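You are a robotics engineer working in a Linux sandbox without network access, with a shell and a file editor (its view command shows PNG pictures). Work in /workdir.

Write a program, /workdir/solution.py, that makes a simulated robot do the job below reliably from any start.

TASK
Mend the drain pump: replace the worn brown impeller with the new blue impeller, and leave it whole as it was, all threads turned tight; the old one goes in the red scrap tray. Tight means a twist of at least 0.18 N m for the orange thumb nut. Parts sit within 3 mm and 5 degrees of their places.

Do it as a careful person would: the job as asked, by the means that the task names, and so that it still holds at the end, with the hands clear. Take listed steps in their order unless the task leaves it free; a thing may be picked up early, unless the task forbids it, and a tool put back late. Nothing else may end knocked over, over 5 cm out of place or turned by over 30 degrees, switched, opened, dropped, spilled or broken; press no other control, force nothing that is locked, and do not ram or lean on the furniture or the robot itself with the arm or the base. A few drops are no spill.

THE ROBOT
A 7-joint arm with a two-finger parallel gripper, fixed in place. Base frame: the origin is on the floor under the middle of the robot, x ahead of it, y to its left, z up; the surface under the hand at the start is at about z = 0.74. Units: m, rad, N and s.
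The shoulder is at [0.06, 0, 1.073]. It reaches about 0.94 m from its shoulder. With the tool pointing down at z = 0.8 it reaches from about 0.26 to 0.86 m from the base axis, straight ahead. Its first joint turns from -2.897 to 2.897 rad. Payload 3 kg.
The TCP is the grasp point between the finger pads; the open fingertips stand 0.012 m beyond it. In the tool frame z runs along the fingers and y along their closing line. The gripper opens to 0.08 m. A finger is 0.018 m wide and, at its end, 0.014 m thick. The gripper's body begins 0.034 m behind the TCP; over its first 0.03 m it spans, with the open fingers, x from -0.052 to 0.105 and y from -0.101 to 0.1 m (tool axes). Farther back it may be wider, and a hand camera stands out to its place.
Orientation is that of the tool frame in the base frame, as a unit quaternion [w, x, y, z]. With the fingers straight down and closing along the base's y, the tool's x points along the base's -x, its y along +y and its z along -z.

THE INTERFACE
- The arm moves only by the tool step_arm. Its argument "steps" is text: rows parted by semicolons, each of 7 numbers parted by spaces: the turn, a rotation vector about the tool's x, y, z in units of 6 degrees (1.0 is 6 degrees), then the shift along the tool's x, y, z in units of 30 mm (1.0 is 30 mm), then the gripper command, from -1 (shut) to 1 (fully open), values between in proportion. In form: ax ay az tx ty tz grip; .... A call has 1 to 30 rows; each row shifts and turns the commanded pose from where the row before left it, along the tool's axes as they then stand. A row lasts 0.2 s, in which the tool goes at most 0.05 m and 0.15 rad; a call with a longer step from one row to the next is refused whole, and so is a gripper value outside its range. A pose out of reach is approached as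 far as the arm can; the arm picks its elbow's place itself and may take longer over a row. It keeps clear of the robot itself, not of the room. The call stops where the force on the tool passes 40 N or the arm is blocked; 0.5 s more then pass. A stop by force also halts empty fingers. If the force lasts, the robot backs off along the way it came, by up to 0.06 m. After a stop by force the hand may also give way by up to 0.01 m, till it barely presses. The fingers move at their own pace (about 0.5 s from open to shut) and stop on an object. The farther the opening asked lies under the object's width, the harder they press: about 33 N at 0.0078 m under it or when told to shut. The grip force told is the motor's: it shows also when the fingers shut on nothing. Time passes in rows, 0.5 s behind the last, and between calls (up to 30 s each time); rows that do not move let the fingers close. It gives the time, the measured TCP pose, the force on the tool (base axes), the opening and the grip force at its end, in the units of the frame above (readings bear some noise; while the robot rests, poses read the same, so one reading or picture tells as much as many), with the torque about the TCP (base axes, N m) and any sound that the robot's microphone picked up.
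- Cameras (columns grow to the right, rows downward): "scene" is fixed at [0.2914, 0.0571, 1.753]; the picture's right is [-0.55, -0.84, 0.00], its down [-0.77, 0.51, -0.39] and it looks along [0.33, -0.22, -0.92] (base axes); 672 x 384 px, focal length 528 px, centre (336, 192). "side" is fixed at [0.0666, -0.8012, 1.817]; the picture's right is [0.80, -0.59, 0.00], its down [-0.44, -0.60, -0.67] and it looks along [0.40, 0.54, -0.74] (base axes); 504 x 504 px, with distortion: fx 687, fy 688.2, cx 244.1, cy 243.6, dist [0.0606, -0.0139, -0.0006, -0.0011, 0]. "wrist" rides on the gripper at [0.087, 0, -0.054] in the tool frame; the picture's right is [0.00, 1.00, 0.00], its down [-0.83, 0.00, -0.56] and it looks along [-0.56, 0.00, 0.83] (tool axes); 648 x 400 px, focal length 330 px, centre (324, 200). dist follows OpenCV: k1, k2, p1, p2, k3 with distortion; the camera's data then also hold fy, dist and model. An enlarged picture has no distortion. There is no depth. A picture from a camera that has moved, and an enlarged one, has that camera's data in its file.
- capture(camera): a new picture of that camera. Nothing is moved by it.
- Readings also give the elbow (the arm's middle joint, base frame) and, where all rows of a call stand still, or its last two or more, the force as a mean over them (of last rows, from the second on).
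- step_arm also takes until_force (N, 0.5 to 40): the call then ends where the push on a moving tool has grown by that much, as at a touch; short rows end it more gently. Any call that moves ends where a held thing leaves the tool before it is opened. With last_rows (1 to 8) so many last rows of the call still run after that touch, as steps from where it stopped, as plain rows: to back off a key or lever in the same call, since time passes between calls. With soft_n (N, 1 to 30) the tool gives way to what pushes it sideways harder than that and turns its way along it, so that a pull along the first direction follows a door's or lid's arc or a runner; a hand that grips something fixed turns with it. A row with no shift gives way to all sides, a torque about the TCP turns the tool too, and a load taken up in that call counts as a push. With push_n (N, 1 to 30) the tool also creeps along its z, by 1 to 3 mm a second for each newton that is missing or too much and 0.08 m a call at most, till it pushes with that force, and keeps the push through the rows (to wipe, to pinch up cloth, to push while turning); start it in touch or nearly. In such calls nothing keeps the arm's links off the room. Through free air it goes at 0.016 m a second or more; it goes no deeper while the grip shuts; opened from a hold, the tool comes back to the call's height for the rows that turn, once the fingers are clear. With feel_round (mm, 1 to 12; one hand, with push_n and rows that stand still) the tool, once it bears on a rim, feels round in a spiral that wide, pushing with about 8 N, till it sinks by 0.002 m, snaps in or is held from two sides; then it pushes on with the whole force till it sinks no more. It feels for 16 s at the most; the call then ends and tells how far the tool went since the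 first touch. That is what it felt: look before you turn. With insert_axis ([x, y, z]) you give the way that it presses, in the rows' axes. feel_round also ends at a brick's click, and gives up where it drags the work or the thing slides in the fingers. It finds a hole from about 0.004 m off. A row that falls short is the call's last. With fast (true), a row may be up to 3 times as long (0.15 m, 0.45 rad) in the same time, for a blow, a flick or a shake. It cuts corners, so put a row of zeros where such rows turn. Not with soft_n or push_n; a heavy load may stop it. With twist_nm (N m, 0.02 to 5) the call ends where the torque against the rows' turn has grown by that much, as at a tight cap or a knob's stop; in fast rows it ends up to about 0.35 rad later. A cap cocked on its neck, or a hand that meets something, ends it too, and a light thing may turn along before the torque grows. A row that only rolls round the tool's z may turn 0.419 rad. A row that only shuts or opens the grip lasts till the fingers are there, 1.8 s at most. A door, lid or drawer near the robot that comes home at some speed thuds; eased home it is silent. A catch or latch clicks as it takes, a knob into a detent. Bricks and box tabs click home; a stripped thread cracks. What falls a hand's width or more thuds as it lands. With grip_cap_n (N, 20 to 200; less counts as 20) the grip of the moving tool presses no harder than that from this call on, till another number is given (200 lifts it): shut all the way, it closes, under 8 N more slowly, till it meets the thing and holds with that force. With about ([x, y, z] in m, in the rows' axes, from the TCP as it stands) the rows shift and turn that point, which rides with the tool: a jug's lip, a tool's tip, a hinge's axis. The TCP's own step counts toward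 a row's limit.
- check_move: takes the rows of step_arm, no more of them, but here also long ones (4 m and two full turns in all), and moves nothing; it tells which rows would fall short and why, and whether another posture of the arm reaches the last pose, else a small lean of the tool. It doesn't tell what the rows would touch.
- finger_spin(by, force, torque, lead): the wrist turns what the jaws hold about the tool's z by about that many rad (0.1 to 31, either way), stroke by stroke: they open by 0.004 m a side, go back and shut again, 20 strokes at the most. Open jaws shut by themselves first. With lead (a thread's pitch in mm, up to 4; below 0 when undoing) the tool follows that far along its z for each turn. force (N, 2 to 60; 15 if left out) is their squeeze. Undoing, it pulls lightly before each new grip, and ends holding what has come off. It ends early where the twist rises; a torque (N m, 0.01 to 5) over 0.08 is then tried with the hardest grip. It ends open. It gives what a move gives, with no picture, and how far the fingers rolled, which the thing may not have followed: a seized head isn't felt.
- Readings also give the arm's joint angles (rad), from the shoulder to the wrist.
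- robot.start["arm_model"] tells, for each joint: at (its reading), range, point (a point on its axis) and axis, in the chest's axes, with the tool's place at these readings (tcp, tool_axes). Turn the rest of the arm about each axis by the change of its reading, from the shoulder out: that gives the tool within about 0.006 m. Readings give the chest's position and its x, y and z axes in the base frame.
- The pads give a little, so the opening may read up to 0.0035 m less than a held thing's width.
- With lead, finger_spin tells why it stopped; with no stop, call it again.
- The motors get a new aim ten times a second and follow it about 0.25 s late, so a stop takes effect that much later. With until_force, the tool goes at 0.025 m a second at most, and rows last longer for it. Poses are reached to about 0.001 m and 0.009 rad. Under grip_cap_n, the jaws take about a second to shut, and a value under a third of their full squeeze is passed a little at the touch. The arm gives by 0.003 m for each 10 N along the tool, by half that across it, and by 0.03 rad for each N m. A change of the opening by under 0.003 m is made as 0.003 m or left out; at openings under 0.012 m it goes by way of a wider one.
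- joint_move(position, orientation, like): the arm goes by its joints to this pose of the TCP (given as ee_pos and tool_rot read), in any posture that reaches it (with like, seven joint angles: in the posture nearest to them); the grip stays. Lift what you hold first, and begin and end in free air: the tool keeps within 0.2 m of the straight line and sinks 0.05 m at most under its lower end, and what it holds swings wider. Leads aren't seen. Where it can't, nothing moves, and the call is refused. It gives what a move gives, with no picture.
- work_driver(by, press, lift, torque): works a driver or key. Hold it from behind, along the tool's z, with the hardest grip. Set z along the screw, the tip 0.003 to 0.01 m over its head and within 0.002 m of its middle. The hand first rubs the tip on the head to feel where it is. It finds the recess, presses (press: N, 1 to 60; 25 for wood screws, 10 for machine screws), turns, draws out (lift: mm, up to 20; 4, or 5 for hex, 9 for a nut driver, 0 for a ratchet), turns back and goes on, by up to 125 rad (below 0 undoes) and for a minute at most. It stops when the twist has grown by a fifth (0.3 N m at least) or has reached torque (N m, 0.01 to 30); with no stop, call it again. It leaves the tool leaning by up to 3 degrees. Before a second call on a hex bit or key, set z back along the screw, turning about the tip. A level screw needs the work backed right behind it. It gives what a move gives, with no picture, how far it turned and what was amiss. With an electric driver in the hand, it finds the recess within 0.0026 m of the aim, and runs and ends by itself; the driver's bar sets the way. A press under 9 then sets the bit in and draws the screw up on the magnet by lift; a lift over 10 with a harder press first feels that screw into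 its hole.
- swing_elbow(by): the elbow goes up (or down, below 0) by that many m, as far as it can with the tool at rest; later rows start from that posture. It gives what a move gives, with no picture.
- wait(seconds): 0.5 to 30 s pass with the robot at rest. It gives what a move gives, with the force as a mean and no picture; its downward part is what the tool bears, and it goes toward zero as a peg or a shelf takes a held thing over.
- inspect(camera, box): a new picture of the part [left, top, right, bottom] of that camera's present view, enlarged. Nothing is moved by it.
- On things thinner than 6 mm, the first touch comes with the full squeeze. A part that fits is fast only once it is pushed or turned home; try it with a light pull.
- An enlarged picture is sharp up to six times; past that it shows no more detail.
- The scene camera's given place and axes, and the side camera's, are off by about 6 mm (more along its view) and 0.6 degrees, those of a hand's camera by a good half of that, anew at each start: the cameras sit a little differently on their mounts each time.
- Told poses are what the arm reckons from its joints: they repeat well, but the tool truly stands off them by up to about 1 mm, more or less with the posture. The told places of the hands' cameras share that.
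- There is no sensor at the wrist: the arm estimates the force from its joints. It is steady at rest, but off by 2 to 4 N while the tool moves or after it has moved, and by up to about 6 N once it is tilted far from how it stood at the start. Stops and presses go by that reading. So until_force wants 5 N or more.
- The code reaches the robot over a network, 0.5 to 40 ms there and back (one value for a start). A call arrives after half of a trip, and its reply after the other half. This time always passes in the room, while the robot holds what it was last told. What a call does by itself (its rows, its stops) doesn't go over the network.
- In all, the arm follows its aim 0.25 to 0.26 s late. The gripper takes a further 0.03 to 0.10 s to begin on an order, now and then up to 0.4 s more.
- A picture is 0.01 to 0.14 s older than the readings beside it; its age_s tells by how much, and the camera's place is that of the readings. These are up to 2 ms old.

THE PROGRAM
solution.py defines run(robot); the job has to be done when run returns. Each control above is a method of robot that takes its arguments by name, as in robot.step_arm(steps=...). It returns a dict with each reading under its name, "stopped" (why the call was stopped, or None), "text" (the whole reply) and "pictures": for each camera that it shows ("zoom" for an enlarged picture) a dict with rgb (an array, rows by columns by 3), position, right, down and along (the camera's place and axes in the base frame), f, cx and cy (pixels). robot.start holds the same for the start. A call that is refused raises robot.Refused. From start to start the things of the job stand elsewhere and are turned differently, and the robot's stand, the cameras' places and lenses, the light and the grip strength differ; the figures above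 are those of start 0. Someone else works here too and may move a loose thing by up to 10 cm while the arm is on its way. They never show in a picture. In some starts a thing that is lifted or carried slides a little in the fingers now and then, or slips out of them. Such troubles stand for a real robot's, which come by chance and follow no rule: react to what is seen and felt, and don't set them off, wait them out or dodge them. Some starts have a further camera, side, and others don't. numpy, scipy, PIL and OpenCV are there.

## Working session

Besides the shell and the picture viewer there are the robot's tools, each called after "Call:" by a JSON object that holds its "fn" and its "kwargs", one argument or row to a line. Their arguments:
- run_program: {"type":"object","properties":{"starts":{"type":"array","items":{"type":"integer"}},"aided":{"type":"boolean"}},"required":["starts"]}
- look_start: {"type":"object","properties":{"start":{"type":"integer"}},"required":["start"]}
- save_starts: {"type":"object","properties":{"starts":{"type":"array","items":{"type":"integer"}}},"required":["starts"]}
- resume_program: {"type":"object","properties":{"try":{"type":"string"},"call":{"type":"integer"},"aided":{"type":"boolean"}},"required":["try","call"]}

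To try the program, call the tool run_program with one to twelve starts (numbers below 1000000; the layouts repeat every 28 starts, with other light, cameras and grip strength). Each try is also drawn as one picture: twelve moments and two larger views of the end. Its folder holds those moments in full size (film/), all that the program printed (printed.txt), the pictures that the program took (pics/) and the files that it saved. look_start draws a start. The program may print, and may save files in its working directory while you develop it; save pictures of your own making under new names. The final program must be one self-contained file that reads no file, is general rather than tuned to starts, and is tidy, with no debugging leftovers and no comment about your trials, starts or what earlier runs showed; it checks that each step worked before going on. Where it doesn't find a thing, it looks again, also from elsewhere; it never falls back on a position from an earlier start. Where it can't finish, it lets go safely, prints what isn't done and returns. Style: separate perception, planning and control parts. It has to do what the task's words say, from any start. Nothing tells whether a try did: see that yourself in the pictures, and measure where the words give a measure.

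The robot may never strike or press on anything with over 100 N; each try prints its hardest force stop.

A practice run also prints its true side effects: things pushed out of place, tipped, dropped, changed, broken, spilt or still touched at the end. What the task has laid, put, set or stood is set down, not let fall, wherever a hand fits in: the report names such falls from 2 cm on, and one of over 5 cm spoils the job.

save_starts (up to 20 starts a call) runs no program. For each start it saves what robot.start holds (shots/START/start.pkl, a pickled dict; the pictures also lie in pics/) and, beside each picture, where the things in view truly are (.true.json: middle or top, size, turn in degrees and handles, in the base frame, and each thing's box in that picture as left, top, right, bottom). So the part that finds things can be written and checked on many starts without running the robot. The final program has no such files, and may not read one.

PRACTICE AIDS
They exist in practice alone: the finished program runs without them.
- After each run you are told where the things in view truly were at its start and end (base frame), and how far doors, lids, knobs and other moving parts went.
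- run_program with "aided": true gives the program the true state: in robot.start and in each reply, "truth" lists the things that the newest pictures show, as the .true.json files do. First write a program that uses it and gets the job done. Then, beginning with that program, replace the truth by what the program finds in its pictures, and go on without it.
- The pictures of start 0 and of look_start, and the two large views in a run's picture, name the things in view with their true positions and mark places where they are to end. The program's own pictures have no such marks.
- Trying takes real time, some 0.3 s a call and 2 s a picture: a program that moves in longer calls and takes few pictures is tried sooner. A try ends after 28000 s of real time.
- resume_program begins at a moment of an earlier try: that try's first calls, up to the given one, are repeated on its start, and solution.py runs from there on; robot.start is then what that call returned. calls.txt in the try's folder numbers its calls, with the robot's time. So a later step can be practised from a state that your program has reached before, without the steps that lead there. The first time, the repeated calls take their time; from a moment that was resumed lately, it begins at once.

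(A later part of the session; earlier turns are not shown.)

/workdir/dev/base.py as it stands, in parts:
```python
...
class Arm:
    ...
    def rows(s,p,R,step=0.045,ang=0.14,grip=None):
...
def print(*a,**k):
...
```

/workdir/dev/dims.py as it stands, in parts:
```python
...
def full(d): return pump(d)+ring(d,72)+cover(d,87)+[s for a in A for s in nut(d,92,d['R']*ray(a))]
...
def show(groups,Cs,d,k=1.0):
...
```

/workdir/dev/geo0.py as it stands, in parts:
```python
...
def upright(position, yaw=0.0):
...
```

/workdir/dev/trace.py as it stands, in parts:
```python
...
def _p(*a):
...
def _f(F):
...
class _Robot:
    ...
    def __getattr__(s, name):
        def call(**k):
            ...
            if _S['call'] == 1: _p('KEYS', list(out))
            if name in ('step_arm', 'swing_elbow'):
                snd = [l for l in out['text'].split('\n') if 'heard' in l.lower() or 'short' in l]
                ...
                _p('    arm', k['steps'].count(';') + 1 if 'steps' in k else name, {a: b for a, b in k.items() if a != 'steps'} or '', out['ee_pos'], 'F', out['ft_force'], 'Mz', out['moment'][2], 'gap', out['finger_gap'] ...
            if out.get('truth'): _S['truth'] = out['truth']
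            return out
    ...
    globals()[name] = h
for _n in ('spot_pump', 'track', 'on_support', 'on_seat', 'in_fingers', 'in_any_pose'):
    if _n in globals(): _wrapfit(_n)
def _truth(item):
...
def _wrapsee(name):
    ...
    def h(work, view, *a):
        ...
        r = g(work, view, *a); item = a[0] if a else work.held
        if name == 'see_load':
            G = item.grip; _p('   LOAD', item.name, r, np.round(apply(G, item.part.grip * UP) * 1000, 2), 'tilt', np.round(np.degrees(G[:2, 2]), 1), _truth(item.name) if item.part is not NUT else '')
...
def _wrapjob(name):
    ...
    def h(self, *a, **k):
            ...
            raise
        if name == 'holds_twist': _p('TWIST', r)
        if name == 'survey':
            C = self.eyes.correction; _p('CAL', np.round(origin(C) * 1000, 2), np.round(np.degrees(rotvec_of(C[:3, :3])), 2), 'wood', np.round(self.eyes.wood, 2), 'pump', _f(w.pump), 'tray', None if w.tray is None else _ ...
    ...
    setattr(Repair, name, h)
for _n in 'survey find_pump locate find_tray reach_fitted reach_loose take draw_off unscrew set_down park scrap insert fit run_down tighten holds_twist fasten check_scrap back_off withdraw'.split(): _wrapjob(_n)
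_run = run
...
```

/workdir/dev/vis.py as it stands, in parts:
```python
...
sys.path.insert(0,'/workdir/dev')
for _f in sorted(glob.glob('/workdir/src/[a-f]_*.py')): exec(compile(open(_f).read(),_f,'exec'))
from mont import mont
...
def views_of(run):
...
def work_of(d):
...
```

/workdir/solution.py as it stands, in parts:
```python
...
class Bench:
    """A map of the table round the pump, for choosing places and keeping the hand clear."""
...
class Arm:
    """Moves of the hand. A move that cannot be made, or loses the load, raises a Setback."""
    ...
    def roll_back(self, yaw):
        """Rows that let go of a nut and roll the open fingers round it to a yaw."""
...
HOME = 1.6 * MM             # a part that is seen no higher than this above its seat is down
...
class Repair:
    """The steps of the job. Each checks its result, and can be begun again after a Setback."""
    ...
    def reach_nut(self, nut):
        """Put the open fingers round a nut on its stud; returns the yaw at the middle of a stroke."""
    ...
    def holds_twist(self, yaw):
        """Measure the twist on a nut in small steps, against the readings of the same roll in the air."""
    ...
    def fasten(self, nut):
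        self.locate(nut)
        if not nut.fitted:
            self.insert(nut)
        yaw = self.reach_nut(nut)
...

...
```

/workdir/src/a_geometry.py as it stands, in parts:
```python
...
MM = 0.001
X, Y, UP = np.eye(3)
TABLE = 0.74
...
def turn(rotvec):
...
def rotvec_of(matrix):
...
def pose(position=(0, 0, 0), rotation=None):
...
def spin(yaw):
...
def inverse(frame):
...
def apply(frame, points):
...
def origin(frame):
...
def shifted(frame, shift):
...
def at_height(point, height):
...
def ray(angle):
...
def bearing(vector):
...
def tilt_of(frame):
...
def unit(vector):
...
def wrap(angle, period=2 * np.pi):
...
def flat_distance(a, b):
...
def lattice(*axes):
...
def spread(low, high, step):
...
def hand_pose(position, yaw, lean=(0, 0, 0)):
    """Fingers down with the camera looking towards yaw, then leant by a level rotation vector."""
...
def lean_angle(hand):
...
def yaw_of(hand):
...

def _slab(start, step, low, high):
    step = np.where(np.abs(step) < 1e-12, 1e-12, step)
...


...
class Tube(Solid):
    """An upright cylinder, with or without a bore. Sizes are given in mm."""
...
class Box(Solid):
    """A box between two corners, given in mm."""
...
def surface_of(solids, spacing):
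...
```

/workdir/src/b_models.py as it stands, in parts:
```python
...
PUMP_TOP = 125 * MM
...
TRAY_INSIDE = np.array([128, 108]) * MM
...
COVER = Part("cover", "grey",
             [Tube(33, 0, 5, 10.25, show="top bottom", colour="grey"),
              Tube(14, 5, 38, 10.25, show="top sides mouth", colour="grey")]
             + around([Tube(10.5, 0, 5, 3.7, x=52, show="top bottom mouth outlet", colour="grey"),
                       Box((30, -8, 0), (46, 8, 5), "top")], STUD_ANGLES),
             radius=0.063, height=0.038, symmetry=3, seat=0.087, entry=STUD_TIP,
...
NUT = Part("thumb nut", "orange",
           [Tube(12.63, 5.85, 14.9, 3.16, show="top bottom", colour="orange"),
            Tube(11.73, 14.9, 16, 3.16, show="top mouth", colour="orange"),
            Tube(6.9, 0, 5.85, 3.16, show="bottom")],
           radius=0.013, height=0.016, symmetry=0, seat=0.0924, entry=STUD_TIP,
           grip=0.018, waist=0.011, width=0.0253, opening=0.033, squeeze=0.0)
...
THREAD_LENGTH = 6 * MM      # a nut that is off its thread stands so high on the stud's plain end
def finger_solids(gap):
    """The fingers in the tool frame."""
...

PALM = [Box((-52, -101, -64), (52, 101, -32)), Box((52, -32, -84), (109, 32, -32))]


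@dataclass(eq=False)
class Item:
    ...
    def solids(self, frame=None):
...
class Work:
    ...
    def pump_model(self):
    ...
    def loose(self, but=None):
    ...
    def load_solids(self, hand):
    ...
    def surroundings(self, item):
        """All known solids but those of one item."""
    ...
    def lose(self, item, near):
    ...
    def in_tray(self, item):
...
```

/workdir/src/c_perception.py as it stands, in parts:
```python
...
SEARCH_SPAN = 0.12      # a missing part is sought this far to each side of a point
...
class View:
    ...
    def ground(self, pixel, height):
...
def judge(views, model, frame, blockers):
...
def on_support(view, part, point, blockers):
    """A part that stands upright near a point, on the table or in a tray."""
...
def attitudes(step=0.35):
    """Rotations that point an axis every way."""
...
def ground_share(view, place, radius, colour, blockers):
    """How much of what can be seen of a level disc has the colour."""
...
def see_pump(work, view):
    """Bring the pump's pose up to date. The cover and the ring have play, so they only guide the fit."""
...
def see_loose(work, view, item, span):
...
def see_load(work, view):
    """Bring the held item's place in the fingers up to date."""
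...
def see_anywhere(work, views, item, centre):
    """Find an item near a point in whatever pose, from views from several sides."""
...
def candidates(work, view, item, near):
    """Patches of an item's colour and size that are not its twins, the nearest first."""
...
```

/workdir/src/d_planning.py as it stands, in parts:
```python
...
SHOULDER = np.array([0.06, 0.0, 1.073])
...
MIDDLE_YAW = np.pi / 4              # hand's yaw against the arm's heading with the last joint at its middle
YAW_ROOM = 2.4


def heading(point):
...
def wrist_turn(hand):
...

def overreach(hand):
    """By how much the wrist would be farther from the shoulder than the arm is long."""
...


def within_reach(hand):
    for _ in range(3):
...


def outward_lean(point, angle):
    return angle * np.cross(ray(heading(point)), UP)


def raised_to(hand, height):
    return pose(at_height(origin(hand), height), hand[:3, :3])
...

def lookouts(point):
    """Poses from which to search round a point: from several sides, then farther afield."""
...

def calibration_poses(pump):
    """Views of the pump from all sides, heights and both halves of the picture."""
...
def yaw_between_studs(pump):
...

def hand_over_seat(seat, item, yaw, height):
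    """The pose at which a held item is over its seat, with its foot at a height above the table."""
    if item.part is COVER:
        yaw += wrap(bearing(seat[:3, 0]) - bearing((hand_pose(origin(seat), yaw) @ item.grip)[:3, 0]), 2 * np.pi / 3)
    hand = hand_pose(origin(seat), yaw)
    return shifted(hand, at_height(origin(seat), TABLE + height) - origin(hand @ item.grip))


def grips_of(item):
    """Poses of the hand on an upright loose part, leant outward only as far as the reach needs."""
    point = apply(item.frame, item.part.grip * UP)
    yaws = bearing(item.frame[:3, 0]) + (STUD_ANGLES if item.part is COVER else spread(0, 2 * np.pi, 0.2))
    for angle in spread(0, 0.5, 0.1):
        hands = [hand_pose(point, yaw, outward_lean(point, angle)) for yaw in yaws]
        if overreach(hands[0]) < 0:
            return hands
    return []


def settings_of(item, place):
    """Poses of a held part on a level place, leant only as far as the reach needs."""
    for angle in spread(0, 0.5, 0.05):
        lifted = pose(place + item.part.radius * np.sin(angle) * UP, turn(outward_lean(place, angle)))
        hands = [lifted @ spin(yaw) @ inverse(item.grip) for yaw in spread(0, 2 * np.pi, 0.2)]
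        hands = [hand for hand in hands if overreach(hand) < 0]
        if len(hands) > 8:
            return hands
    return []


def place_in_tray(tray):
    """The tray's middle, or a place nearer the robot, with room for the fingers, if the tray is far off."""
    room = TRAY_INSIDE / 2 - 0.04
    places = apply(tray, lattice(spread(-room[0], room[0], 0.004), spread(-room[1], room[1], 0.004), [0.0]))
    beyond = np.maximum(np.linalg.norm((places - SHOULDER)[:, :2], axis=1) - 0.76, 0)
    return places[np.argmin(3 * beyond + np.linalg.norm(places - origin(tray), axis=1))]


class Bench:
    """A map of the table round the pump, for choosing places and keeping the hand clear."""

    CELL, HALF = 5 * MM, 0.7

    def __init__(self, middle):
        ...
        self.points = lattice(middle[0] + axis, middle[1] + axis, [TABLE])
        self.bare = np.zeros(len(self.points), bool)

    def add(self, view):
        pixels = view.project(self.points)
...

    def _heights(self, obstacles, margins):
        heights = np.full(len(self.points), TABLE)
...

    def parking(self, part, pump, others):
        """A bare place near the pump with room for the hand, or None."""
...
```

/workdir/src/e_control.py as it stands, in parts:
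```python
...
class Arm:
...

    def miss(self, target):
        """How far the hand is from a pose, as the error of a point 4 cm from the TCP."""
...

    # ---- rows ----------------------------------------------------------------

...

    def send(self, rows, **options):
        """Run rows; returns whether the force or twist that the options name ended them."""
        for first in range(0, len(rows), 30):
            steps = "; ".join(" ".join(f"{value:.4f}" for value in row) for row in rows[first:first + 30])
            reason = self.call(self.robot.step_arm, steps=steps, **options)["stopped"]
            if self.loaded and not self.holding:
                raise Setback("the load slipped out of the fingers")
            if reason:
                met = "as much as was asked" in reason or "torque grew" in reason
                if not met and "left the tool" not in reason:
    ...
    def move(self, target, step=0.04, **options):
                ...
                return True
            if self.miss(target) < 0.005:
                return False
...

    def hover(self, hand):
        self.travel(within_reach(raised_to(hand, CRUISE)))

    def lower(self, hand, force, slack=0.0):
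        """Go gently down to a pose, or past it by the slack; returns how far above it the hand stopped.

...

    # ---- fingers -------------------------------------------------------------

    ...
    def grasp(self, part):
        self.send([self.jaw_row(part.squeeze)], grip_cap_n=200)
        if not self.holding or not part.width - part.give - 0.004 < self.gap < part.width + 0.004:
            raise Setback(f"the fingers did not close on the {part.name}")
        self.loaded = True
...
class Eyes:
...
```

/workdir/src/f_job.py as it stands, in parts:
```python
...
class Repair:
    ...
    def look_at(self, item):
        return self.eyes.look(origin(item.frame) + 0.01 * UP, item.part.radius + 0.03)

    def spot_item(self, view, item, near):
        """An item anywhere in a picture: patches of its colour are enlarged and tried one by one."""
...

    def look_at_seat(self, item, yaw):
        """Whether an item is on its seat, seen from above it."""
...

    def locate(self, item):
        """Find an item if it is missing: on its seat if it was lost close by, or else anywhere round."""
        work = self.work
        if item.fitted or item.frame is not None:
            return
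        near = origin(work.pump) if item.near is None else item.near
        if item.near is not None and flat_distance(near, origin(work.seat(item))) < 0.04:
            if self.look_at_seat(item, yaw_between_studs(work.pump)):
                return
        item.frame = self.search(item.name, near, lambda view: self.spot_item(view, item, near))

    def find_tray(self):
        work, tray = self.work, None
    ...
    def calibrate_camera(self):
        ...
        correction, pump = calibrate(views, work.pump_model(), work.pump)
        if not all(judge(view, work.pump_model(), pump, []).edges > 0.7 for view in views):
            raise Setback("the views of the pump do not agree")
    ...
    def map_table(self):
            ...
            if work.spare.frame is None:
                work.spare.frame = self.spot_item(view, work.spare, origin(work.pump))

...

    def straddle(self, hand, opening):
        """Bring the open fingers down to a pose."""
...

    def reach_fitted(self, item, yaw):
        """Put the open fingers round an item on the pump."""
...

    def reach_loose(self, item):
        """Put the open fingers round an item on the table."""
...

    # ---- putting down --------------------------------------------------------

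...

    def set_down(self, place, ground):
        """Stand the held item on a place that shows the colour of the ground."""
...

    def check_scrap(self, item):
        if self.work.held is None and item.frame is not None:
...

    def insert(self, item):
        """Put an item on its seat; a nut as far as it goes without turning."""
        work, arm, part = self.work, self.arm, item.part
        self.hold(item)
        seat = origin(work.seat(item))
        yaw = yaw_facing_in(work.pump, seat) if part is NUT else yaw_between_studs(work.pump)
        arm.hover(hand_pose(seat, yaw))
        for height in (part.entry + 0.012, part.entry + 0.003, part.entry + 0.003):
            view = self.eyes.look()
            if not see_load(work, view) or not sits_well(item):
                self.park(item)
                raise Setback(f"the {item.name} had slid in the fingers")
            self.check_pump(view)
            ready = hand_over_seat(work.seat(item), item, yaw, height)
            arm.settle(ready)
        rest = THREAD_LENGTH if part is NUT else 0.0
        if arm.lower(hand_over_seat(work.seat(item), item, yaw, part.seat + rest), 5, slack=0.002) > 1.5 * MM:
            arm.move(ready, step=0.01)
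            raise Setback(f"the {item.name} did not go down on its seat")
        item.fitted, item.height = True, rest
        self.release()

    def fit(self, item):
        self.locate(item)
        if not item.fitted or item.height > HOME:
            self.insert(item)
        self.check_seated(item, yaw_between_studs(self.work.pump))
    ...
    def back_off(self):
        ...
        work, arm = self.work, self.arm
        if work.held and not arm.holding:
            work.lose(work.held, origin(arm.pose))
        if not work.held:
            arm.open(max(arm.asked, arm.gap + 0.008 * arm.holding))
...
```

View /tmp/m.png

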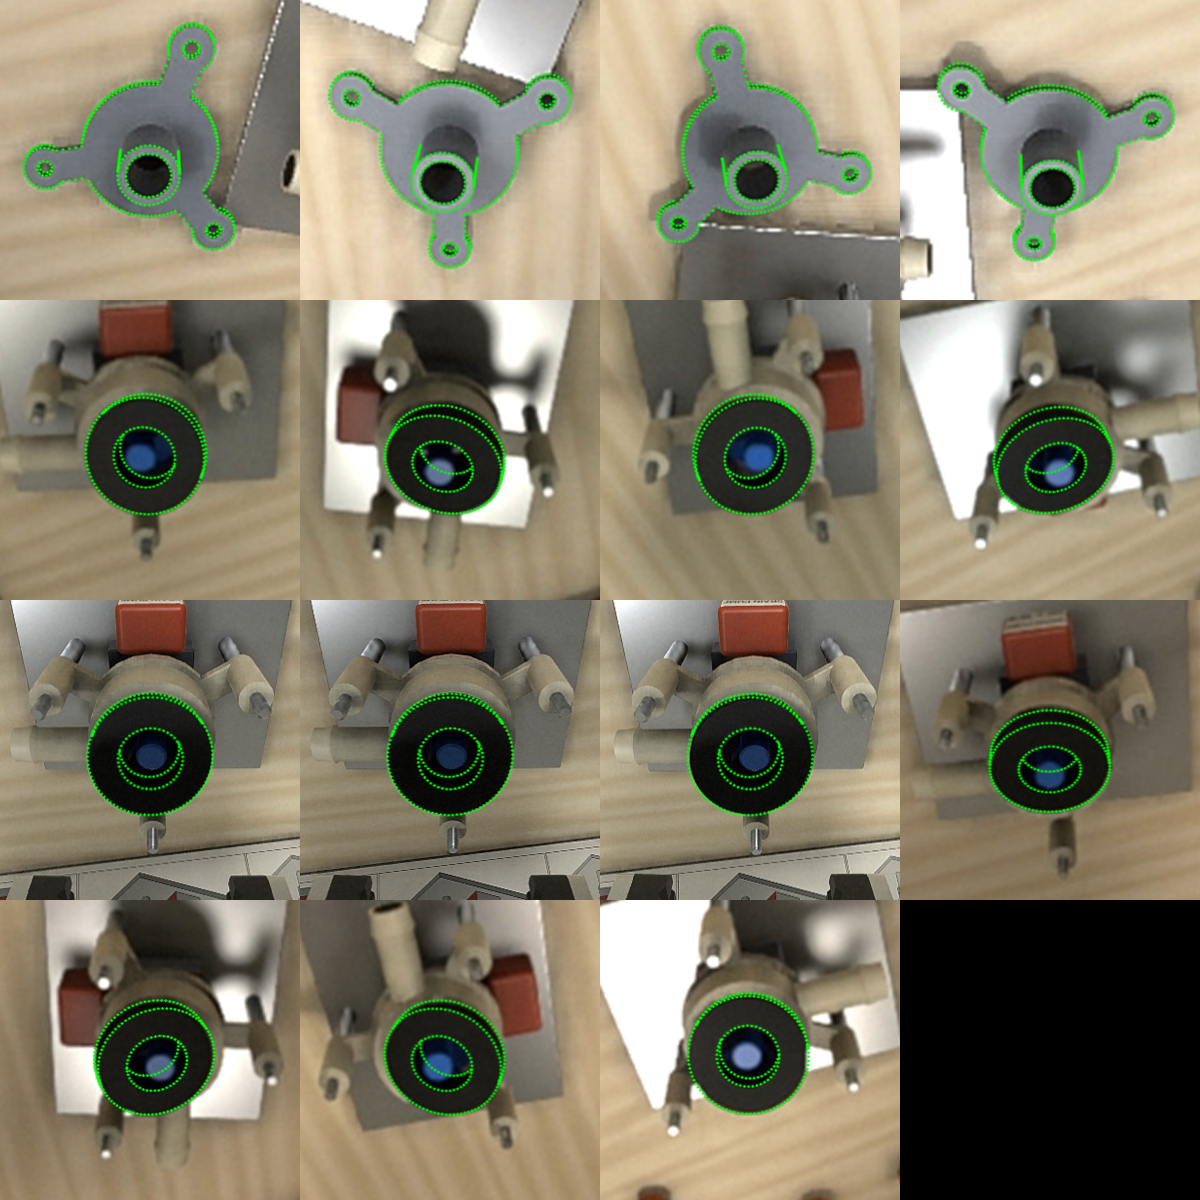

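```bash
cd /workdir && cat > dev/edit.py <<'E'
def sub(path, old, new, count=1):
    s=open(path).read(); assert s.count(old)>=1, (path, old[:60])
    if count==1: assert s.count(old)==1, (path, 'many', old[:60])
    open(path,'w').write(s.replace(old,new))
def between(path, start, end, new):
    s=open(path).read(); i=s.index(start); j=s.index(end,i) if end else len(s); open(path,'w').write(s[:i]+new+s[j:])
A,B,C,D,E,F=['/workdir/src/'+n for n in ('a_geometry.py','b_models.py','c_perception.py','d_planning.py','e_control.py','f_job.py')]
T='/workdir/dev/trace.py'
E
python3 - <<'E'
exec(open('/workdir/dev/edit.py').read())
# ---------------- planning
sub(D,'''def outward_lean(point, angle):
    return angle * np.cross(ray(heading(point)), UP)


''','')
between(D,'def lookouts','def calibration_poses','''def views_round(point):
    """Poses from which the point is seen from four sides."""
    return [facing(point, turn_by) for turn_by in (-1.4, 0, 1.5, 3.0)]


def lookouts(point):
    """Poses from which to search round a point: from several sides, then farther afield."""
    radius = np.clip(flat_distance(point, SHOULDER), 0.42, 0.7)
    for aside, turns in ((0, (0, -1.4, 1.5, 3.0)), (0.45, (0, 1.5)), (-0.45, (0, -1.4)), (-0.9, (0,)), (0.9, (0,))):
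        middle = at_height(SHOULDER + radius * ray(heading(point) + aside), TABLE)
        for turn_by in turns:
            yield facing(middle, turn_by)


''')
between(D,'def hand_over_seat','class Bench','''def hand_over_seat(seat, item, yaw, height):
    """The pose at which a held item is over its seat, with its foot at a height above the table.

    The cover is turned as it was, or by a third of a turn from that if the wrist does not allow it.
    """
    hand = hand_pose(origin(seat), yaw)
    if item.part is COVER:
        yaw += bearing(seat[:3, 0]) - bearing((hand @ item.grip)[:3, 0])
        hands = [hand_pose(origin(seat), yaw + third) for third in np.radians([0, 120, 240])]
        hand = next(hand for hand in hands if abs(wrist_turn(hand)) < YAW_ROOM)
    return shifted(hand, at_height(origin(seat), TABLE + height) - origin(hand @ item.grip))


def pitched(angle):
    """A turn about the closing line of a hand that has no yaw."""
    return pose(rotation=turn(angle * Y))


def grips_of(item):
    """Ways to take a loose part across its axis, as (cost, pose). Along the axis is best."""
    part, ways = item.part, []
    for yaw in np.radians(np.arange(0, 360, 10)):
        waist = item.frame @ pose(part.waist * UP) @ spin(yaw)
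        for pitch in np.radians(np.arange(-180, 180, 6)):
            if (waist @ pitched(pitch))[2, 2] < np.cos(MOST_LEAN):
                continue
            for shallow in (0, 3 * MM, 6 * MM):
                hand = waist @ pitched(pitch) @ hand_pose((part.grip - part.waist + shallow) * UP, 0)
                cost = 400 * abs(pitch) + 100 * (pitch != 0) + 20 * shallow / MM + 20 * lean_angle(hand)
                if part is COVER:
                    cost += 30 * np.linalg.norm(rotvec_of((hand @ item.grip @ inverse(item.frame))[:3, :3]))
                ways.append((cost, hand))
    return ways


def settings_of(item, place):
    """Ways to put a held part on a level place, as (cost, pose). Upright is best."""
    ways, shape = [], surface_of(item.part.solids, 3 * MM)
    for pitch in np.radians(np.arange(-51, 52, 3)):
        hand = pitched(pitch) @ hand_pose((0, 0, 0), 0)
        frame = hand @ item.grip
        hand = shifted(hand, -at_height(apply(frame, item.part.middle), apply(frame, shape)[:, 2].min()))
        cost = 400 * max(tilt_of(frame) - 0.05, 0) + 20 * abs(pitch)
        ways += [(cost, pose(place) @ spin(yaw) @ hand) for yaw in np.radians(np.arange(0, 360, 10))]
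    return ways


def places_in_tray(tray):
    """The tray's middle, and before it places nearer the robot if the tray is far off."""
    room = TRAY_INSIDE / 2 - 0.04
    places = apply(tray, lattice(spread(-room[0], room[0], 0.004), spread(-room[1], room[1], 0.004), [0.0]))
    beyond = np.maximum(np.linalg.norm((places - SHOULDER)[:, :2], axis=1) - 0.76, 0)
    nearest = places[np.argmin(3 * beyond + np.linalg.norm(places - origin(tray), axis=1))]
    return list(np.linspace(nearest, origin(tray), 3))


''')
sub(D,'YAW_ROOM = 2.4\n','YAW_ROOM = 2.4\nMOST_LEAN = 0.9\n')
sub(D,'CELL, HALF = 5 * MM, 0.7','CELL, HALF = 2.5 * MM, 0.7')
sub(D,'''        self.bare = np.zeros(len(self.points), bool)
''','''        self.bare = np.zeros(len(self.points), bool)
        self.chosen, self.shunned = [], []
''')
between(D,'    def _heights','    def parking','''    def _heights(self, solids, margin):
        heights = np.full(len(self.points), TABLE)
        if solids:
            points = surface_of(solids, 1.7 * MM)
            np.maximum.at(heights, self._cells(points), points[:, 2])
        return ndimage.maximum_filter(heights.reshape(self.shape), 2 * round(margin / self.CELL) + 1).ravel()

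    def clearest(self, ways, opening, obstacles, between=()):
        """The cheapest way that keeps the hand clear of things known and unknown; None if all would hit.

        The solids that go between the fingers need no margin.
        """
        close = np.maximum(self._heights(obstacles, 2.5 * MM), self._heights(between, 0))
        wide = self._heights(obstacles, 20 * MM)
        shape = np.r_[surface_of(PALM, 6 * MM), surface_of(finger_solids(opening), 4 * MM)]
        far = np.linalg.norm(shape[:, :2], axis=1) > 0.08
        best, best_cost = None, np.inf
        for cost, hand in sorted(ways, key=lambda way: way[0]):
            if cost > best_cost:
                break
            if overreach(hand) > 0 or abs(wrist_turn(hand)) > YAW_ROOM:
                continue
            points = apply(hand, shape)
            cells, height = self._cells(points), points[:, 2]
            if np.any(height < close[cells] + 2 * MM):
                continue
            cost += min(0.5 * np.sum(height < wide[cells] + 2 * MM), 60) + 0.15 * np.sum(far & ~self.bare[cells])
            cost += 8 * abs(wrist_turn(hand) + 0.4) + 150 * sum(gap_between(hand, bad) < 0.012 for bad in self.shunned)
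            if cost < best_cost:
                best, best_cost = hand, cost
        self.chosen = [] if best is None else [best]
        return best

    def shun_last_choice(self):
        self.shunned, self.chosen = self.shunned + self.chosen, []

''')
sub(A,'''def _slab(''','''def gap_between(a, b):
    """How far two poses are apart, as the distance of points 4 cm from their origins."""
    step = inverse(a) @ b
    return np.linalg.norm(np.r_[origin(step), 0.04 * rotvec_of(step[:3, :3])])


def _slab(''')

# ---------------- control
between(E,'    def miss(','    # ---- rows','')
sub(E,'self.miss(target)','gap_between(self.pose, target)',0)
sub(E,'''            if self.loaded and not self.holding:
                raise Setback("the load slipped out of the fingers")
''','''            if self.loaded and not self.confirm_hold():
                raise Setback("the load slipped out of the fingers")
''')
sub(E,'''    # ---- rows''','''    def confirm_hold(self):
        """Whether the fingers hold something. On a soft part their force may fail for a moment."""
        if not self.holding:
            self.call(self.robot.wait, seconds=0.5)
        return self.holding

    # ---- rows''')
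sub(E,'''    def send(self, rows, **options):
        """Run rows; returns whether the force or twist that the options name ended them."""
        for first in range(0, len(rows), 30):
            steps = "; ".join(" ".join(f"{value:.4f}" for value in row) for row in rows[first:first + 30])
            reason = self.call(self.robot.step_arm, steps=steps, **options)["stopped"]
            if self.loaded and not self.confirm_hold():
                raise Setback("the load slipped out of the fingers")
            if reason:
''','''    def step(self, rows, **options):
        """Run the rows of one call; returns why it was stopped, if it was."""
        steps = "; ".join(" ".join(f"{value:.4f}" for value in row) for row in rows)
        reason = self.call(self.robot.step_arm, steps=steps, **options)["stopped"]
        if self.loaded and not self.confirm_hold():
            raise Setback("the load slipped out of the fingers")
        return reason

    def send(self, rows, **options):
        """Run rows; returns whether the force or twist that the options name ended them."""
        for first in range(0, len(rows), 30):
            reason = self.step(rows[first:first + 30], **options)
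            if reason:
''')
sub(E,'''    def hover(self, hand):
        self.travel(within_reach(raised_to(hand, CRUISE)))
''','''    def hover(self, hand):
        """Go to the cruising height over a pose, and higher if the hand leans before or after."""
        lean = max(lean_angle(hand), lean_angle(self.pose))
        self.travel(within_reach(raised_to(hand, CRUISE + np.clip(0.15 * (lean - 0.05), 0, 0.06))))
''')
sub(E,'''    # ---- fingers''','''    def feel_for_hole(self):
        """Press lightly on a rim and feel round until the load sinks."""
        self.step([self.row()] * 2, push_n=8, feel_round=3)

    # ---- fingers''')
sub(E,'''        if not self.holding or not part.width - part.give - 0.004 < self.gap < part.width + 0.004:
''','''        if not self.confirm_hold() or not part.width - part.give - 0.004 < self.gap < part.width + 0.004:
            self.open(max(part.opening, self.gap + 0.006))
''')

# ---------------- job
sub(F,'''        return self.eyes.look(origin(item.frame) + 0.01 * UP, item.part.radius + 0.03)''','''        return self.eyes.look(item.middle, item.part.radius + 0.03)''')
between(F,'    def spot_item','    def look_at_seat','''    def spot_upright(self, view, item, near):
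        """An upright item anywhere in a picture: patches of its colour are enlarged and tried one by one."""
        for point in candidates(self.work, view, item, near):
            close = self.eyes.look(point, item.part.radius + 0.03)
            fit = on_support(close, item.part, point, self.work.surroundings(item))
            if fit.good and fit.edges > 0.7:
                return fit.frame
        return None

    def examine(self, item, near):
        """Look at a place from four sides; returns whether the item lies there, in whatever pose."""
        centre, views = at_height(near, TABLE + 0.04), []
        for hand in views_round(centre):
            self.arm.travel(hand)
            views.append(self.eyes.look(centre, SEARCH_SPAN + 0.02))
        return see_anywhere(self.work, views, item, centre)

    def search_afield(self, item, near):
        """Examine each new patch of an item's colour that the lookouts show."""
        examined = [near]

        def spot(view):
            for point in candidates(self.work, view, item, near)[:2]:
                if len(examined) < 6 and all(flat_distance(point, place) > 0.08 for place in examined):
                    examined.append(point)
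                    if self.examine(item, point):
                        return item.frame
            return None

        self.search(item.name, near, spot)

''')
between(F,'    def locate','    def find_tray','''    def locate(self, item):
        """Find an item if it is missing: where it was lost, back on its seat, or farther afield."""
        work = self.work
        if item.fitted or item.frame is not None:
            return
        near, seat = origin(work.pump) if item.near is None else item.near, origin(work.seat(item))
        found = self.examine(item, near)
        at_seat = np.linalg.norm(origin(item.frame) - seat) < 0.01 if found else flat_distance(near, seat) < 0.04
        if not (at_seat and self.look_at_seat(item, yaw_between_studs(work.pump)) or found):
            self.search_afield(item, near)

''')
sub(F,'self.spot_item(view, work.spare','self.spot_upright(view, work.spare')
sub(F,'judge(view, work.pump_model()','judge([view], work.pump_model()')
between(F,'    def straddle','    def reach_fitted','''    def straddle(self, hand, opening, start=TABLE):
        """Bring the open fingers down to a pose; gently for the last part, and from a height on."""
        self.arm.open(opening)
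        above = raised_to(hand, max(start, hand[2, 3] + 0.028))
        self.arm.move(above, step=0.03)
        self.arm.move(above)
        if self.arm.lower(hand, 8) > 2 * MM:
            raise Setback("the fingers met something on their way down")

''')
between(F,'    def reach_loose','    # ---- putting down','''    def plan_grip(self, item):
        """The hand's pose on a loose item, and the opening to get there with."""
        ways = grips_of(item)
        for opening in item.part.width + np.array([0.016, 0.008]):
            hand = self.bench.clearest(ways, opening, self.work.surroundings(item), item.solids())
            if hand is not None:
                return hand, opening
        self.work.lose(item, item.middle)
        raise Setback(f"there is no way to take the {item.name}")

    def reach_loose(self, item):
        """Put the open fingers round an item that is not on its seat."""
        work, arm = self.work, self.arm
        arm.hover(hand_pose(item.middle, yaw_of(self.plan_grip(item)[0])))
        at_pump = flat_distance(item.middle, origin(work.pump)) < 0.16
        if at_pump:
            see_pump(work, self.eyes.look())
        if not see_loose(work, self.look_at(item), item, 0.015):
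            work.lose(item, item.middle)
            raise Setback(f"the {item.name} is not where it was")
        hand, opening = self.plan_grip(item)
        hold = inverse(item.frame) @ hand
        if gap_between(raised_to(hand, arm.height), arm.pose) > 0.003:
            arm.hover(hand)
        self.straddle(hand, opening, TABLE + PUMP_TOP if at_pump else TABLE)
        if not see_loose(work, self.eyes.look(), item, 0.005) or gap_between(item.frame @ hold, hand) > 0.008:
            work.lose(item, item.middle)
            raise Setback(f"the {item.name} is not between the fingers")
        arm.settle(item.frame @ hold)

    def lift(self, item):
        """Close the fingers on an item and lift it gently."""
        work, arm = self.work, self.arm
        arm.grasp(item.part)
        start, fitted = arm.pose, item.fitted
        work.held, item.fitted, item.grip = item, False, inverse(start) @ item.frame
        if arm.move(shifted(start, 0.008 * UP), step=0.002, until_force=7):
            arm.move(start)
            arm.open(item.part.opening)
            work.held, item.fitted = None, fitted
            raise Setback(f"the {item.name} does not come off")
        arm.move(shifted(start, 0.028 * UP), step=0.01)

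    def hold(self, item):
        """Have an item in the fingers, above the pump's height."""
        if self.work.held is not item:
            self.locate(item)
            if not item.fitted:
                self.reach_loose(item)
            elif item.part is NUT:
                self.unscrew(item)
            else:
                self.reach_fitted(item, yaw_between_studs(self.work.pump))
            self.lift(item)
        self.arm.rise()

    def hold_straight(self, item):
        """Have an item in the fingers as it is needed for fitting; if it lay otherwise, it is stood up first."""
        for _ in range(6):
            self.hold(item)
            if see_load(self.work, self.eyes.look()) and sits_well(item):
                return
            self.park(item)
        raise Setback(f"the {item.name} cannot be stood upright")

''')
between(F,'    def set_down','    def check_scrap','''    def plan_setting(self, places):
        """The first of the places that the held item can be put on, and the hand's pose there."""
        item = self.work.held
        for place in places:
            hand = self.bench.clearest(settings_of(item, place), item.part.opening, self.work.surroundings(item))
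            if hand is not None:
                return place, hand
            self.bench.strike_out(place, 0.01)
        raise Setback(f"there is no room to set the {item.name} down")

    def set_down(self, places, ground):
        """Put the held item, as upright as can be, on a place that shows the colour of the ground."""
        work, arm, item = self.work, self.arm, self.work.held
        see_load(work, self.eyes.look())
        place, hand = self.plan_setting(places)
        goal = origin(hand @ item.grip)
        arm.hover(hand)
        view = self.eyes.look()
        seen = see_load(work, view)
        blockers = work.load_solids(view.hand) + work.surroundings(item)
        if ground_share(view, place, item.part.radius + 0.006, ground, blockers) < 0.8:
            self.bench.strike_out(place, item.part.radius)
            raise Setback(f"the place for the {item.name} is taken")
        hand = shifted(hand, goal - origin(hand @ item.grip))
        arm.move(shifted(hand, (0.018 if seen else 0.05) * UP), step=0.03)
        if arm.lower(hand, 5, slack=0.003) > 0.012 and seen:
            self.bench.strike_out(place, item.part.radius)
            raise Setback(f"the {item.name} met something on its way down")
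        lying = arm.pose @ item.grip
        item.frame = pose(at_height(origin(lying), place[2])) @ spin(bearing(lying[:3, 0]))
        self.release()
        arm.rise(arm.height + 0.05)
        if tilt_of(lying) > 0.5 or not see_loose(work, self.look_at(item), item, 0.012):
            work.lose(item, place)
            self.locate(item)

    def park(self, item):
        self.hold(item)
        place = self.bench.parking(item.part, self.work.pump, self.work.loose())
        if place is None:
            raise Setback(f"there is no free place for the {item.name}")
        self.set_down([place], "wood")

    def scrap(self, item):
        self.hold(item)
        self.find_tray()
        self.set_down(places_in_tray(self.work.tray), "red")
        if not self.work.in_tray(item):
            raise Setback(f"the {item.name} is not in the scrap tray")

''')
between(F,'    def insert','    def fit(','''    def insert(self, item):
        """Put an item on its seat; a nut as far as it goes without turning."""
        work, arm, part = self.work, self.arm, item.part
        self.hold_straight(item)
        seat = origin(work.seat(item))
        yaw = yaw_facing_in(work.pump, seat) if part is NUT else yaw_between_studs(work.pump)
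        arm.hover(hand_over_seat(work.seat(item), item, yaw, part.entry))
        for height, go in ((part.entry + 0.012, arm.move), (part.entry + 0.002, arm.settle)):
            view = self.eyes.look()
            if not see_load(work, view) or not sits_well(item):
                raise Setback(f"the {item.name} has slid in the fingers")
            self.check_pump(view)
            go(hand_over_seat(work.seat(item), item, yaw, height))
        rest = THREAD_LENGTH if part is NUT else 0.0
        down = hand_over_seat(work.seat(item), item, yaw, part.seat + rest)
        margin = min((part.entry - part.seat - rest) / 2 + 0.2 * MM, 3 * MM)
        if arm.lower(down, 5, slack=0.002) > margin:
            arm.feel_for_hole()
        if arm.height > down[2, 3] + margin:
            arm.move(shifted(arm.pose, 0.025 * UP), step=0.005)
            self.park(item)
            raise Setback(f"the {item.name} did not go down on its seat")
        item.fitted, item.height = True, rest
        self.release()

''')
sub(F,'''        if work.held and not arm.holding:
            work.lose(work.held, origin(arm.pose))
''','''        if self.bench:
            self.bench.shun_last_choice()
        if work.held and not arm.holding:
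            work.lose(work.held, origin(arm.pose))
''')
sub(F,'tries=8','tries=10')
E
grep -n "self.take\|draw_off\|\.miss(" src/*.py; ./build.sh
```

```text
1845 solution.py
```

```bash
cd /workdir && python3 - <<'E'
exec(open('/workdir/dev/edit.py').read())
between(F,'    def insert','        rest = THREAD','''    def aim(self, item, yaw, height):
        """Look at the load and the pump; returns the pose that has the load at a height over its seat."""
        view = self.eyes.look()
        if not see_load(self.work, view) or not sits_well(item):
            raise Setback(f"the {item.name} has slid in the fingers")
        self.check_pump(view)
        return hand_over_seat(self.work.seat(item), item, yaw, height)

    def insert(self, item):
        """Put an item on its seat; a nut as far as it goes without turning."""
        work, arm, part = self.work, self.arm, item.part
        self.hold_straight(item)
        yaw = yaw_facing_in(work.pump, origin(work.seat(item))) if part is NUT else yaw_between_studs(work.pump)
        arm.hover(hand_over_seat(work.seat(item), item, yaw, part.entry))
        arm.move(self.aim(item, yaw, part.entry + 0.012), step=0.015)
        arm.settle(self.aim(item, yaw, part.entry + 0.0025))
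''')
sub(F,"        if not nut.fitted:\n","        if not nut.fitted or nut.height > THREAD_LENGTH + HOME:\n")
sub(D,"                if part is COVER:\n                    cost +=","                if part is COVER and item.grip is not None:\n                    cost +=")
sub(T,"find_tray reach_fitted reach_loose take draw_off unscrew","examine search_afield hold_straight find_tray reach_fitted reach_loose lift unscrew")
sub(T,"for _n in ('spot_pump', 'track', 'on_support', 'on_seat', 'in_fingers', 'in_any_pose'):","for _n in ('spot_pump', 'track', 'on_support', 'on_seat', 'in_any_pose'):")
sub(T,"if name in ('step_arm', 'swing_elbow'):","if name in ('step_arm', 'swing_elbow', 'wait'):")
sub(T,"            if out.get('truth'):","            if k.get('feel_round'): _p('FEEL', out['stopped'], '|', out['text'][:400].replace('\\n', ' / '))\n            if out.get('truth'):")
sub(T,"        if name == 'holds_twist': _p('TWIST', r)","        if name == 'holds_twist': _p('TWIST', r)\n        if name == 'examine': _p('EXAMINE', item.name, r, _f(item.frame) if r else '', _truth(item.name))")
sub(T,"if name == 'see_load':","if name == 'see_anywhere': pass\n        if name == 'see_load':")
s=open(T).read()
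s+='''
_clearest = Bench.clearest
def _clearest2(self, ways, opening, *a):
    t = _tm.process_time(); h = _clearest(self, ways, opening, *a)
    _p('   PLAN', round(opening, 3), None if h is None else ('at', np.round(origin(h), 4), 'lean %.0f wrist %.1f cost %.0f' % (np.degrees(lean_angle(h)), wrist_turn(h), next(c for c, x in ways if x is h))), '%.1fs' % (_tm.process_time() - t)); return h
Bench.clearest = _clearest2
'''
open(T,'w').write(s)
open('/workdir/dev/inject.py','w').write('''
# ---- practice only: made-up slips over the pump and aiming errors ----
_I = dict(rng=None, at=None, left=3)
_lift = Repair.lift
def _lift2(self, item):
    rng = _I['rng']; _I['at'] = None; was = item.fitted
    _lift(self, item)
    chance = {'thumb nut': DROP_NUT, 'cover': DROP_COVER, 'seal ring': DROP_RING}.get(item.name, DROP_IMP)
    if _I['left'] and not getattr(item, 'dropped', 0) and rng.random() < chance:
        _I['at'] = (was, origin(self.work.seat(item)), rng.uniform(0.005, 0.09), item)
Repair.lift = _lift2
_step = Arm.step
def _step2(self, rows, **o):
    if self.loaded and _I['at'] and not o:
        away, seat, d, item = _I['at']; P = self.pose
        for i, row in enumerate(rows):
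            Q = P @ pose(row[3:6] * 0.03, turn(row[:3] * np.radians(6)))
            a, b = flat_distance(origin(P), seat), flat_distance(origin(Q), seat); P = Q
            if item is _S['job'].work.held and P[2, 3] > 0.9 and abs(a - b) > 0.004 and (a <= d + 0.02 < b if away else a > d + 0.04 >= b):
                _I['at'] = None; _I['left'] -= 1; item.dropped = 1; _p('!! INJECT drop', item.name, 'away' if away else 'towards', round(d, 3))
                rows = [r.copy() for r in rows[:i + 3]]
                for r in rows[i:]: r[6] = min(1, 2 * (item.part.width + 0.02) / 0.08 - 1)
                last = self.row(); rows += [np.r_[last[:6], rows[-1][6]], last, last]
                break
    return _step(self, rows, **o)
Arm.step = _step2
_aim = Repair.aim
def _aim2(self, item, yaw, height):
    h = _aim(self, item, yaw, height); rng = _I['rng']
    if height < item.part.entry + 0.005 and rng.random() < AIM_ERROR:
        e = rng.uniform(0.0012, 0.0025) * ray(rng.uniform(0, 6.28)); _p('!! INJECT aim', item.name, np.round(e * 1000, 1)); _I['err'] = e; return shifted(h, e)
    return h
Repair.aim = _aim2
_lower = Arm.lower
def _lower2(self, hand, *a, **k):
    e = _I.pop('err', None); return _lower(self, hand if e is None else shifted(hand, e), *a, **k)
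Arm.lower = _lower2
_check = Repair.check_scrap
def _check2(self, item):
    if RECHECK and not _I.get('done'):
        _I['done'] = 1
        for nut in self.work.nuts[:2]:
            yaw = self.reach_nut(nut); _p('RECHECK'); self.holds_twist(yaw); self.arm.send(self.arm.roll_back(yaw)); self.arm.rise()
    _check(self, item)
Repair.check_scrap = _check2
_run2 = run
def run(robot):
    _I['rng'] = np.random.default_rng(int(abs(robot.start['pictures']['scene']['position'][0]) * 1e7) + SEED); _run2(robot)
''')
E
cat > build.sh <<'E'
#!/bin/bash
# ./build.sh [dev ["PARAMS python line"]]
cd /workdir; cat src/[a-f]_*.py > solution.py
[ "$1" = dev ] && cat dev/trace.py >> solution.py
[ -n "$2" ] && { echo "$2" >> solution.py; cat dev/inject.py >> solution.py; }
python3 -m py_compile solution.py && wc -l solution.py
E
cat > /tmp/a.py <<'E'
exec(open('/workdir/dev/vis.py').read())
def desc(h,item):
    if h is None: return None
    G=inverse(h)@item.frame
    return 'lean %.0f wrist %.1f z %.4f grip tilt %s'%(np.degrees(lean_angle(h)),wrist_turn(h),h[2,3],np.round(np.degrees(np.arctan2(G[0,2],-G[2,2]))))
for s in (19,9):
    run='014_start%d'%s; vs=views_of(run); d=vs[max(n for n in vs if any(i[0]=='worn impeller' and i[4] is not None for i in vs[n]['items']))]
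    w=work_of(d); b=Bench(origin(w.pump)); b.bare[:]=True
    for place in places_in_tray(w.tray):
        t=time.time(); h=b.clearest(settings_of(w.worn,place),.026,w.surroundings(w.worn)); print(s,place,None if h is None else (np.degrees(lean_angle(h)),wrist_turn(h)),time.time()-t)
w=work_of(views_of('014_start0')[414+2] if 416 in views_of('014_start0') else list(views_of('014_start0').values())[80]); b=Bench(origin(w.pump)); b.bare[:]=True
w.held=None
spot=np.array([.45,.2,TABLE])
for item,tilts in ((w.nuts[0],(0,46,90,180)),(w.ring,(0,90,180)),(w.spare,(0,114)),(w.cover,(0,140))):
  for tilt in tilts:
    F=pose(spot,turn(np.radians(tilt)*ray(.7))); F=shifted(F,(TABLE-apply(F,surface_of(item.part.solids,.002))[:,2].min())*UP); item.frame=F; item.fitted=False; item.grip=None
    t=time.time(); h=None
    for o in item.part.width+np.array([.016,.008]):
        h=b.clearest(grips_of(item),o,w.surroundings(item),item.solids())
        if h is not None: break
    out=[item.name,tilt,desc(h,item)]
    if h is not None:
        item.grip=inverse(h)@item.frame; k=b.clearest(settings_of(item,spot),item.part.opening,w.surroundings(item))
        out+=['-> lean %.0f part tilt %.0f'%(np.degrees(lean_angle(k)),np.degrees(tilt_of(k@item.grip))) if k is not None else None]
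    print(*out,'%.1fs'%(time.time()-t)); item.frame=None
E
python3 /tmp/a.py
```

```text
19 [0.88 0.07 0.74] (np.float64(11.999999999942283), -0.5250872089417031) 0.09396529197692871
19 [0.9  0.07 0.74] (np.float64(17.99999999994175), -0.34546864496897456) 0.10224127769470215
19 [0.91 0.07 0.74] (np.float64(20.9999999999414), -0.5182206224993484) 0.10025858879089355
9 [0.53 0.72 0.74] (np.float64(23.999999999940997), -0.5548122321541396) 0.10411429405212402
9 [0.53 0.73 0.74] (np.float64(26.99999999994053), -0.7305951055777626) 0.09621524810791016
9 [0.54 0.73 0.74] (np.float64(29.999999999939995), -0.7302303874015657) 0.09709882736206055
thumb nut 0 lean 0 wrist -0.4 z 0.7582 grip tilt 0.0 -> lean 0 part tilt 0 0.3s
thumb nut 46 lean 46 wrist -2.1 z 0.7591 grip tilt -0.0 -> lean 0 part tilt 0 0.3s
thumb nut 90 lean 42 wrist -2.1 z 0.7578 grip tilt -48.0 -> lean 24 part tilt 24 0.3s
thumb nut 180 lean 18 wrist -0.4 z 0.7576 grip tilt -162.0 -> lean 24 part tilt 138 0.6s
seal ring 0 lean 0 wrist -0.4 z 0.7607 grip tilt 0.0 -> lean 0 part tilt 0 0.3s
seal ring 90 lean 48 wrist -2.1 z 0.7755 grip tilt -42.0 -> lean 27 part tilt 15 0.3s
seal ring 180 lean 36 wrist -0.4 z 0.7576 grip tilt -144.0 -> lean 36 part tilt 108 0.4s
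new impeller 0 lean 0 wrist -0.4 z 0.7757 grip tilt 0.0 -> lean 0 part tilt 0 0.3s
new impeller 114 lean 48 wrist -2.1 z 0.7598 grip tilt -66.0 -> lean 36 part tilt 30 0.3s
cover 0 lean 0 wrist -0.4 z 0.7662 grip tilt 0.0 -> lean 0 part tilt 0 0.3s
cover 140 None 0.8s
```

```bash
cd /workdir && python3 - <<'E'
exec(open('/workdir/dev/edit.py').read())
between(D,'def overreach','def within_reach','''def wrist_of(hand):
    along, out = hand[:3, 2], ray(heading(origin(hand)))
    return origin(hand) - 0.207 * along - 0.088 * unit(out - (out @ along) * along)


def overreach(hand):
    """By how much the wrist would be farther from the shoulder than the arm is long."""
    return np.linalg.norm(wrist_of(hand) - SHOULDER) - 0.705


''')
sub(D,'MOST_LEAN = 0.9\n','MOST_LEAN = 1.0                     # near the table the hand can lean this far back,\nCAMERA_LEAN = 0.5                   # and this far towards its camera\n')
between(D,'def grips_of','def places_in_tray','''def grips_of(item):
    """Ways to take a loose part across its axis, as (cost, pose).

    Along the axis is best, and next best a grip from which the part can be set down upright.
    """
    part, ways = item.part, []
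    for yaw in np.radians(np.arange(0, 360, 10)):
        waist = item.frame @ pose(part.waist * UP) @ spin(yaw)
        for pitch in np.radians(np.arange(-180, 180, 6)):
            frame = waist @ pitched(pitch)
            if tilt_of(frame) > MOST_LEAN:
                continue
            askew = max(pitch - CAMERA_LEAN, -pitch - MOST_LEAN, 0)
            cost = 100 * (pitch != 0) + 100 * abs(pitch) + 500 * askew + 40 * tilt_of(frame)
            if part is COVER and item.grip is not None:
                cost += 30 * abs(wrap(yaw - yaw_of(inverse(item.grip))))
            ways += [(cost + 10 * shallow / MM, frame @ hand_pose((part.grip - part.waist + shallow) * UP, 0))
                     for shallow in (0, 3.5 * MM, 7 * MM)]
    return ways


def settings_of(item, place):
    """Ways to put a held part on a level place, as (cost, pose).

    Upright is best. A part that is being turned over may be let go just above the place.
    """
    ways, shape = [], surface_of(item.part.solids, 3 * MM)
    for pitch in spread(-MOST_LEAN, MOST_LEAN, 0.05):
        hand = pitched(pitch) @ hand_pose((0, 0, 0), 0)
        frame = hand @ item.grip
        hand = shifted(hand, -at_height(apply(frame, item.part.middle), apply(frame, shape)[:, 2].min()))
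        cost = 400 * max(tilt_of(frame) - 0.05, 0) + 20 * abs(pitch)
        ways += [(cost + 15 * gap / MM, pose(place + gap * UP) @ spin(yaw) @ hand)
                 for gap in (0, 4 * MM, 8 * MM) for yaw in np.radians(np.arange(0, 360, 10))]
    return ways


''')
between(D,'        shape = np.r_[surface_of(PALM','        self.chosen = []','''        shape = np.r_[surface_of(PALM, 6 * MM), surface_of(finger_solids(opening), 4 * MM), surface_of(NECK, 0.012)]
        wrist = 0.07 * np.array([rotation @ UP for rotation in attitudes(0.25)])
        best, best_cost = None, np.inf
        for cost, hand in sorted(ways, key=lambda way: way[0]):
            if cost > best_cost:
                break
            if overreach(hand) > 0 or abs(wrist_turn(hand)) > YAW_ROOM:
                continue
            points = np.r_[apply(hand, shape), wrist_of(hand) + wrist]
            cells, height = self._cells(points), points[:, 2]
            if np.any(height < close[cells] + 2 * MM):
                continue
            far = np.linalg.norm((points - origin(hand))[:, :2], axis=1) > 0.08
            cost += 0.15 * np.sum(far & ~self.bare[cells] & (close[cells] == TABLE))
            cost += min(0.5 * np.sum(height < wide[cells] + 2 * MM), 60) + 8 * abs(wrist_turn(hand) + 0.4)
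            cost += 150 * sum(gap_between(hand, bad) < 0.012 for bad in self.shunned)
            if cost < best_cost:
                best, best_cost = hand, cost
''')
sub(B,"Box((52, -32, -84), (109, 32, -32))]\n","Box((52, -32, -84), (109, 32, -32))]\nNECK = [Tube(52, -250, -64)]\n")
E
python3 /tmp/a.py
```

```text
19 [0.88 0.07 0.74] (np.float64(11.45915590255878), -0.5251485247731624) 0.13846802711486816
19 [0.9  0.07 0.74] (np.float64(17.188733853866534), -0.34561414925764167) 0.1417226791381836
19 [0.91 0.07 0.74] (np.float64(22.918311805174067), -0.3417474727830192) 0.14676237106323242
9 [0.53 0.72 0.74] (np.float64(22.91831180517407), -0.7309886086696258) 0.142380952835083
9 [0.53 0.73 0.74] (np.float64(25.783100780827766), -0.7306192829905376) 0.1476888656616211
9 [0.54 0.73 0.74] (np.float64(28.647889756481412), -0.7302565262271021) 0.1461191177368164
thumb nut 0 lean 0 wrist -0.4 z 0.7582 grip tilt 0.0 -> lean 0 part tilt 0 0.3s
thumb nut 46 lean 46 wrist -2.1 z 0.7595 grip tilt -0.0 -> lean 0 part tilt 0 0.3s
thumb nut 90 lean 42 wrist -2.1 z 0.7578 grip tilt -48.0 -> lean 23 part tilt 25 0.4s
thumb nut 180 lean 24 wrist -0.4 z 0.7580 grip tilt -156.0 -> lean 26 part tilt 130 0.5s
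seal ring 0 lean 0 wrist -0.4 z 0.7607 grip tilt 0.0 -> lean 0 part tilt 0 0.3s
seal ring 90 lean 54 wrist -2.1 z 0.7747 grip tilt -36.0 -> lean 26 part tilt 10 0.3s
seal ring 180 lean 36 wrist -0.4 z 0.7585 grip tilt -144.0 -> lean 34 part tilt 110 0.4s
new impeller 0 lean 0 wrist -0.4 z 0.7757 grip tilt 0.0 -> lean 0 part tilt 0 0.3s
new impeller 114 lean 48 wrist -2.1 z 0.7605 grip tilt -66.0 -> lean 37 part tilt 29 0.3s
cover 0 lean 0 wrist -0.4 z 0.7662 grip tilt 0.0 -> lean 0 part tilt 0 0.3s
cover 140 None 0.8s
```

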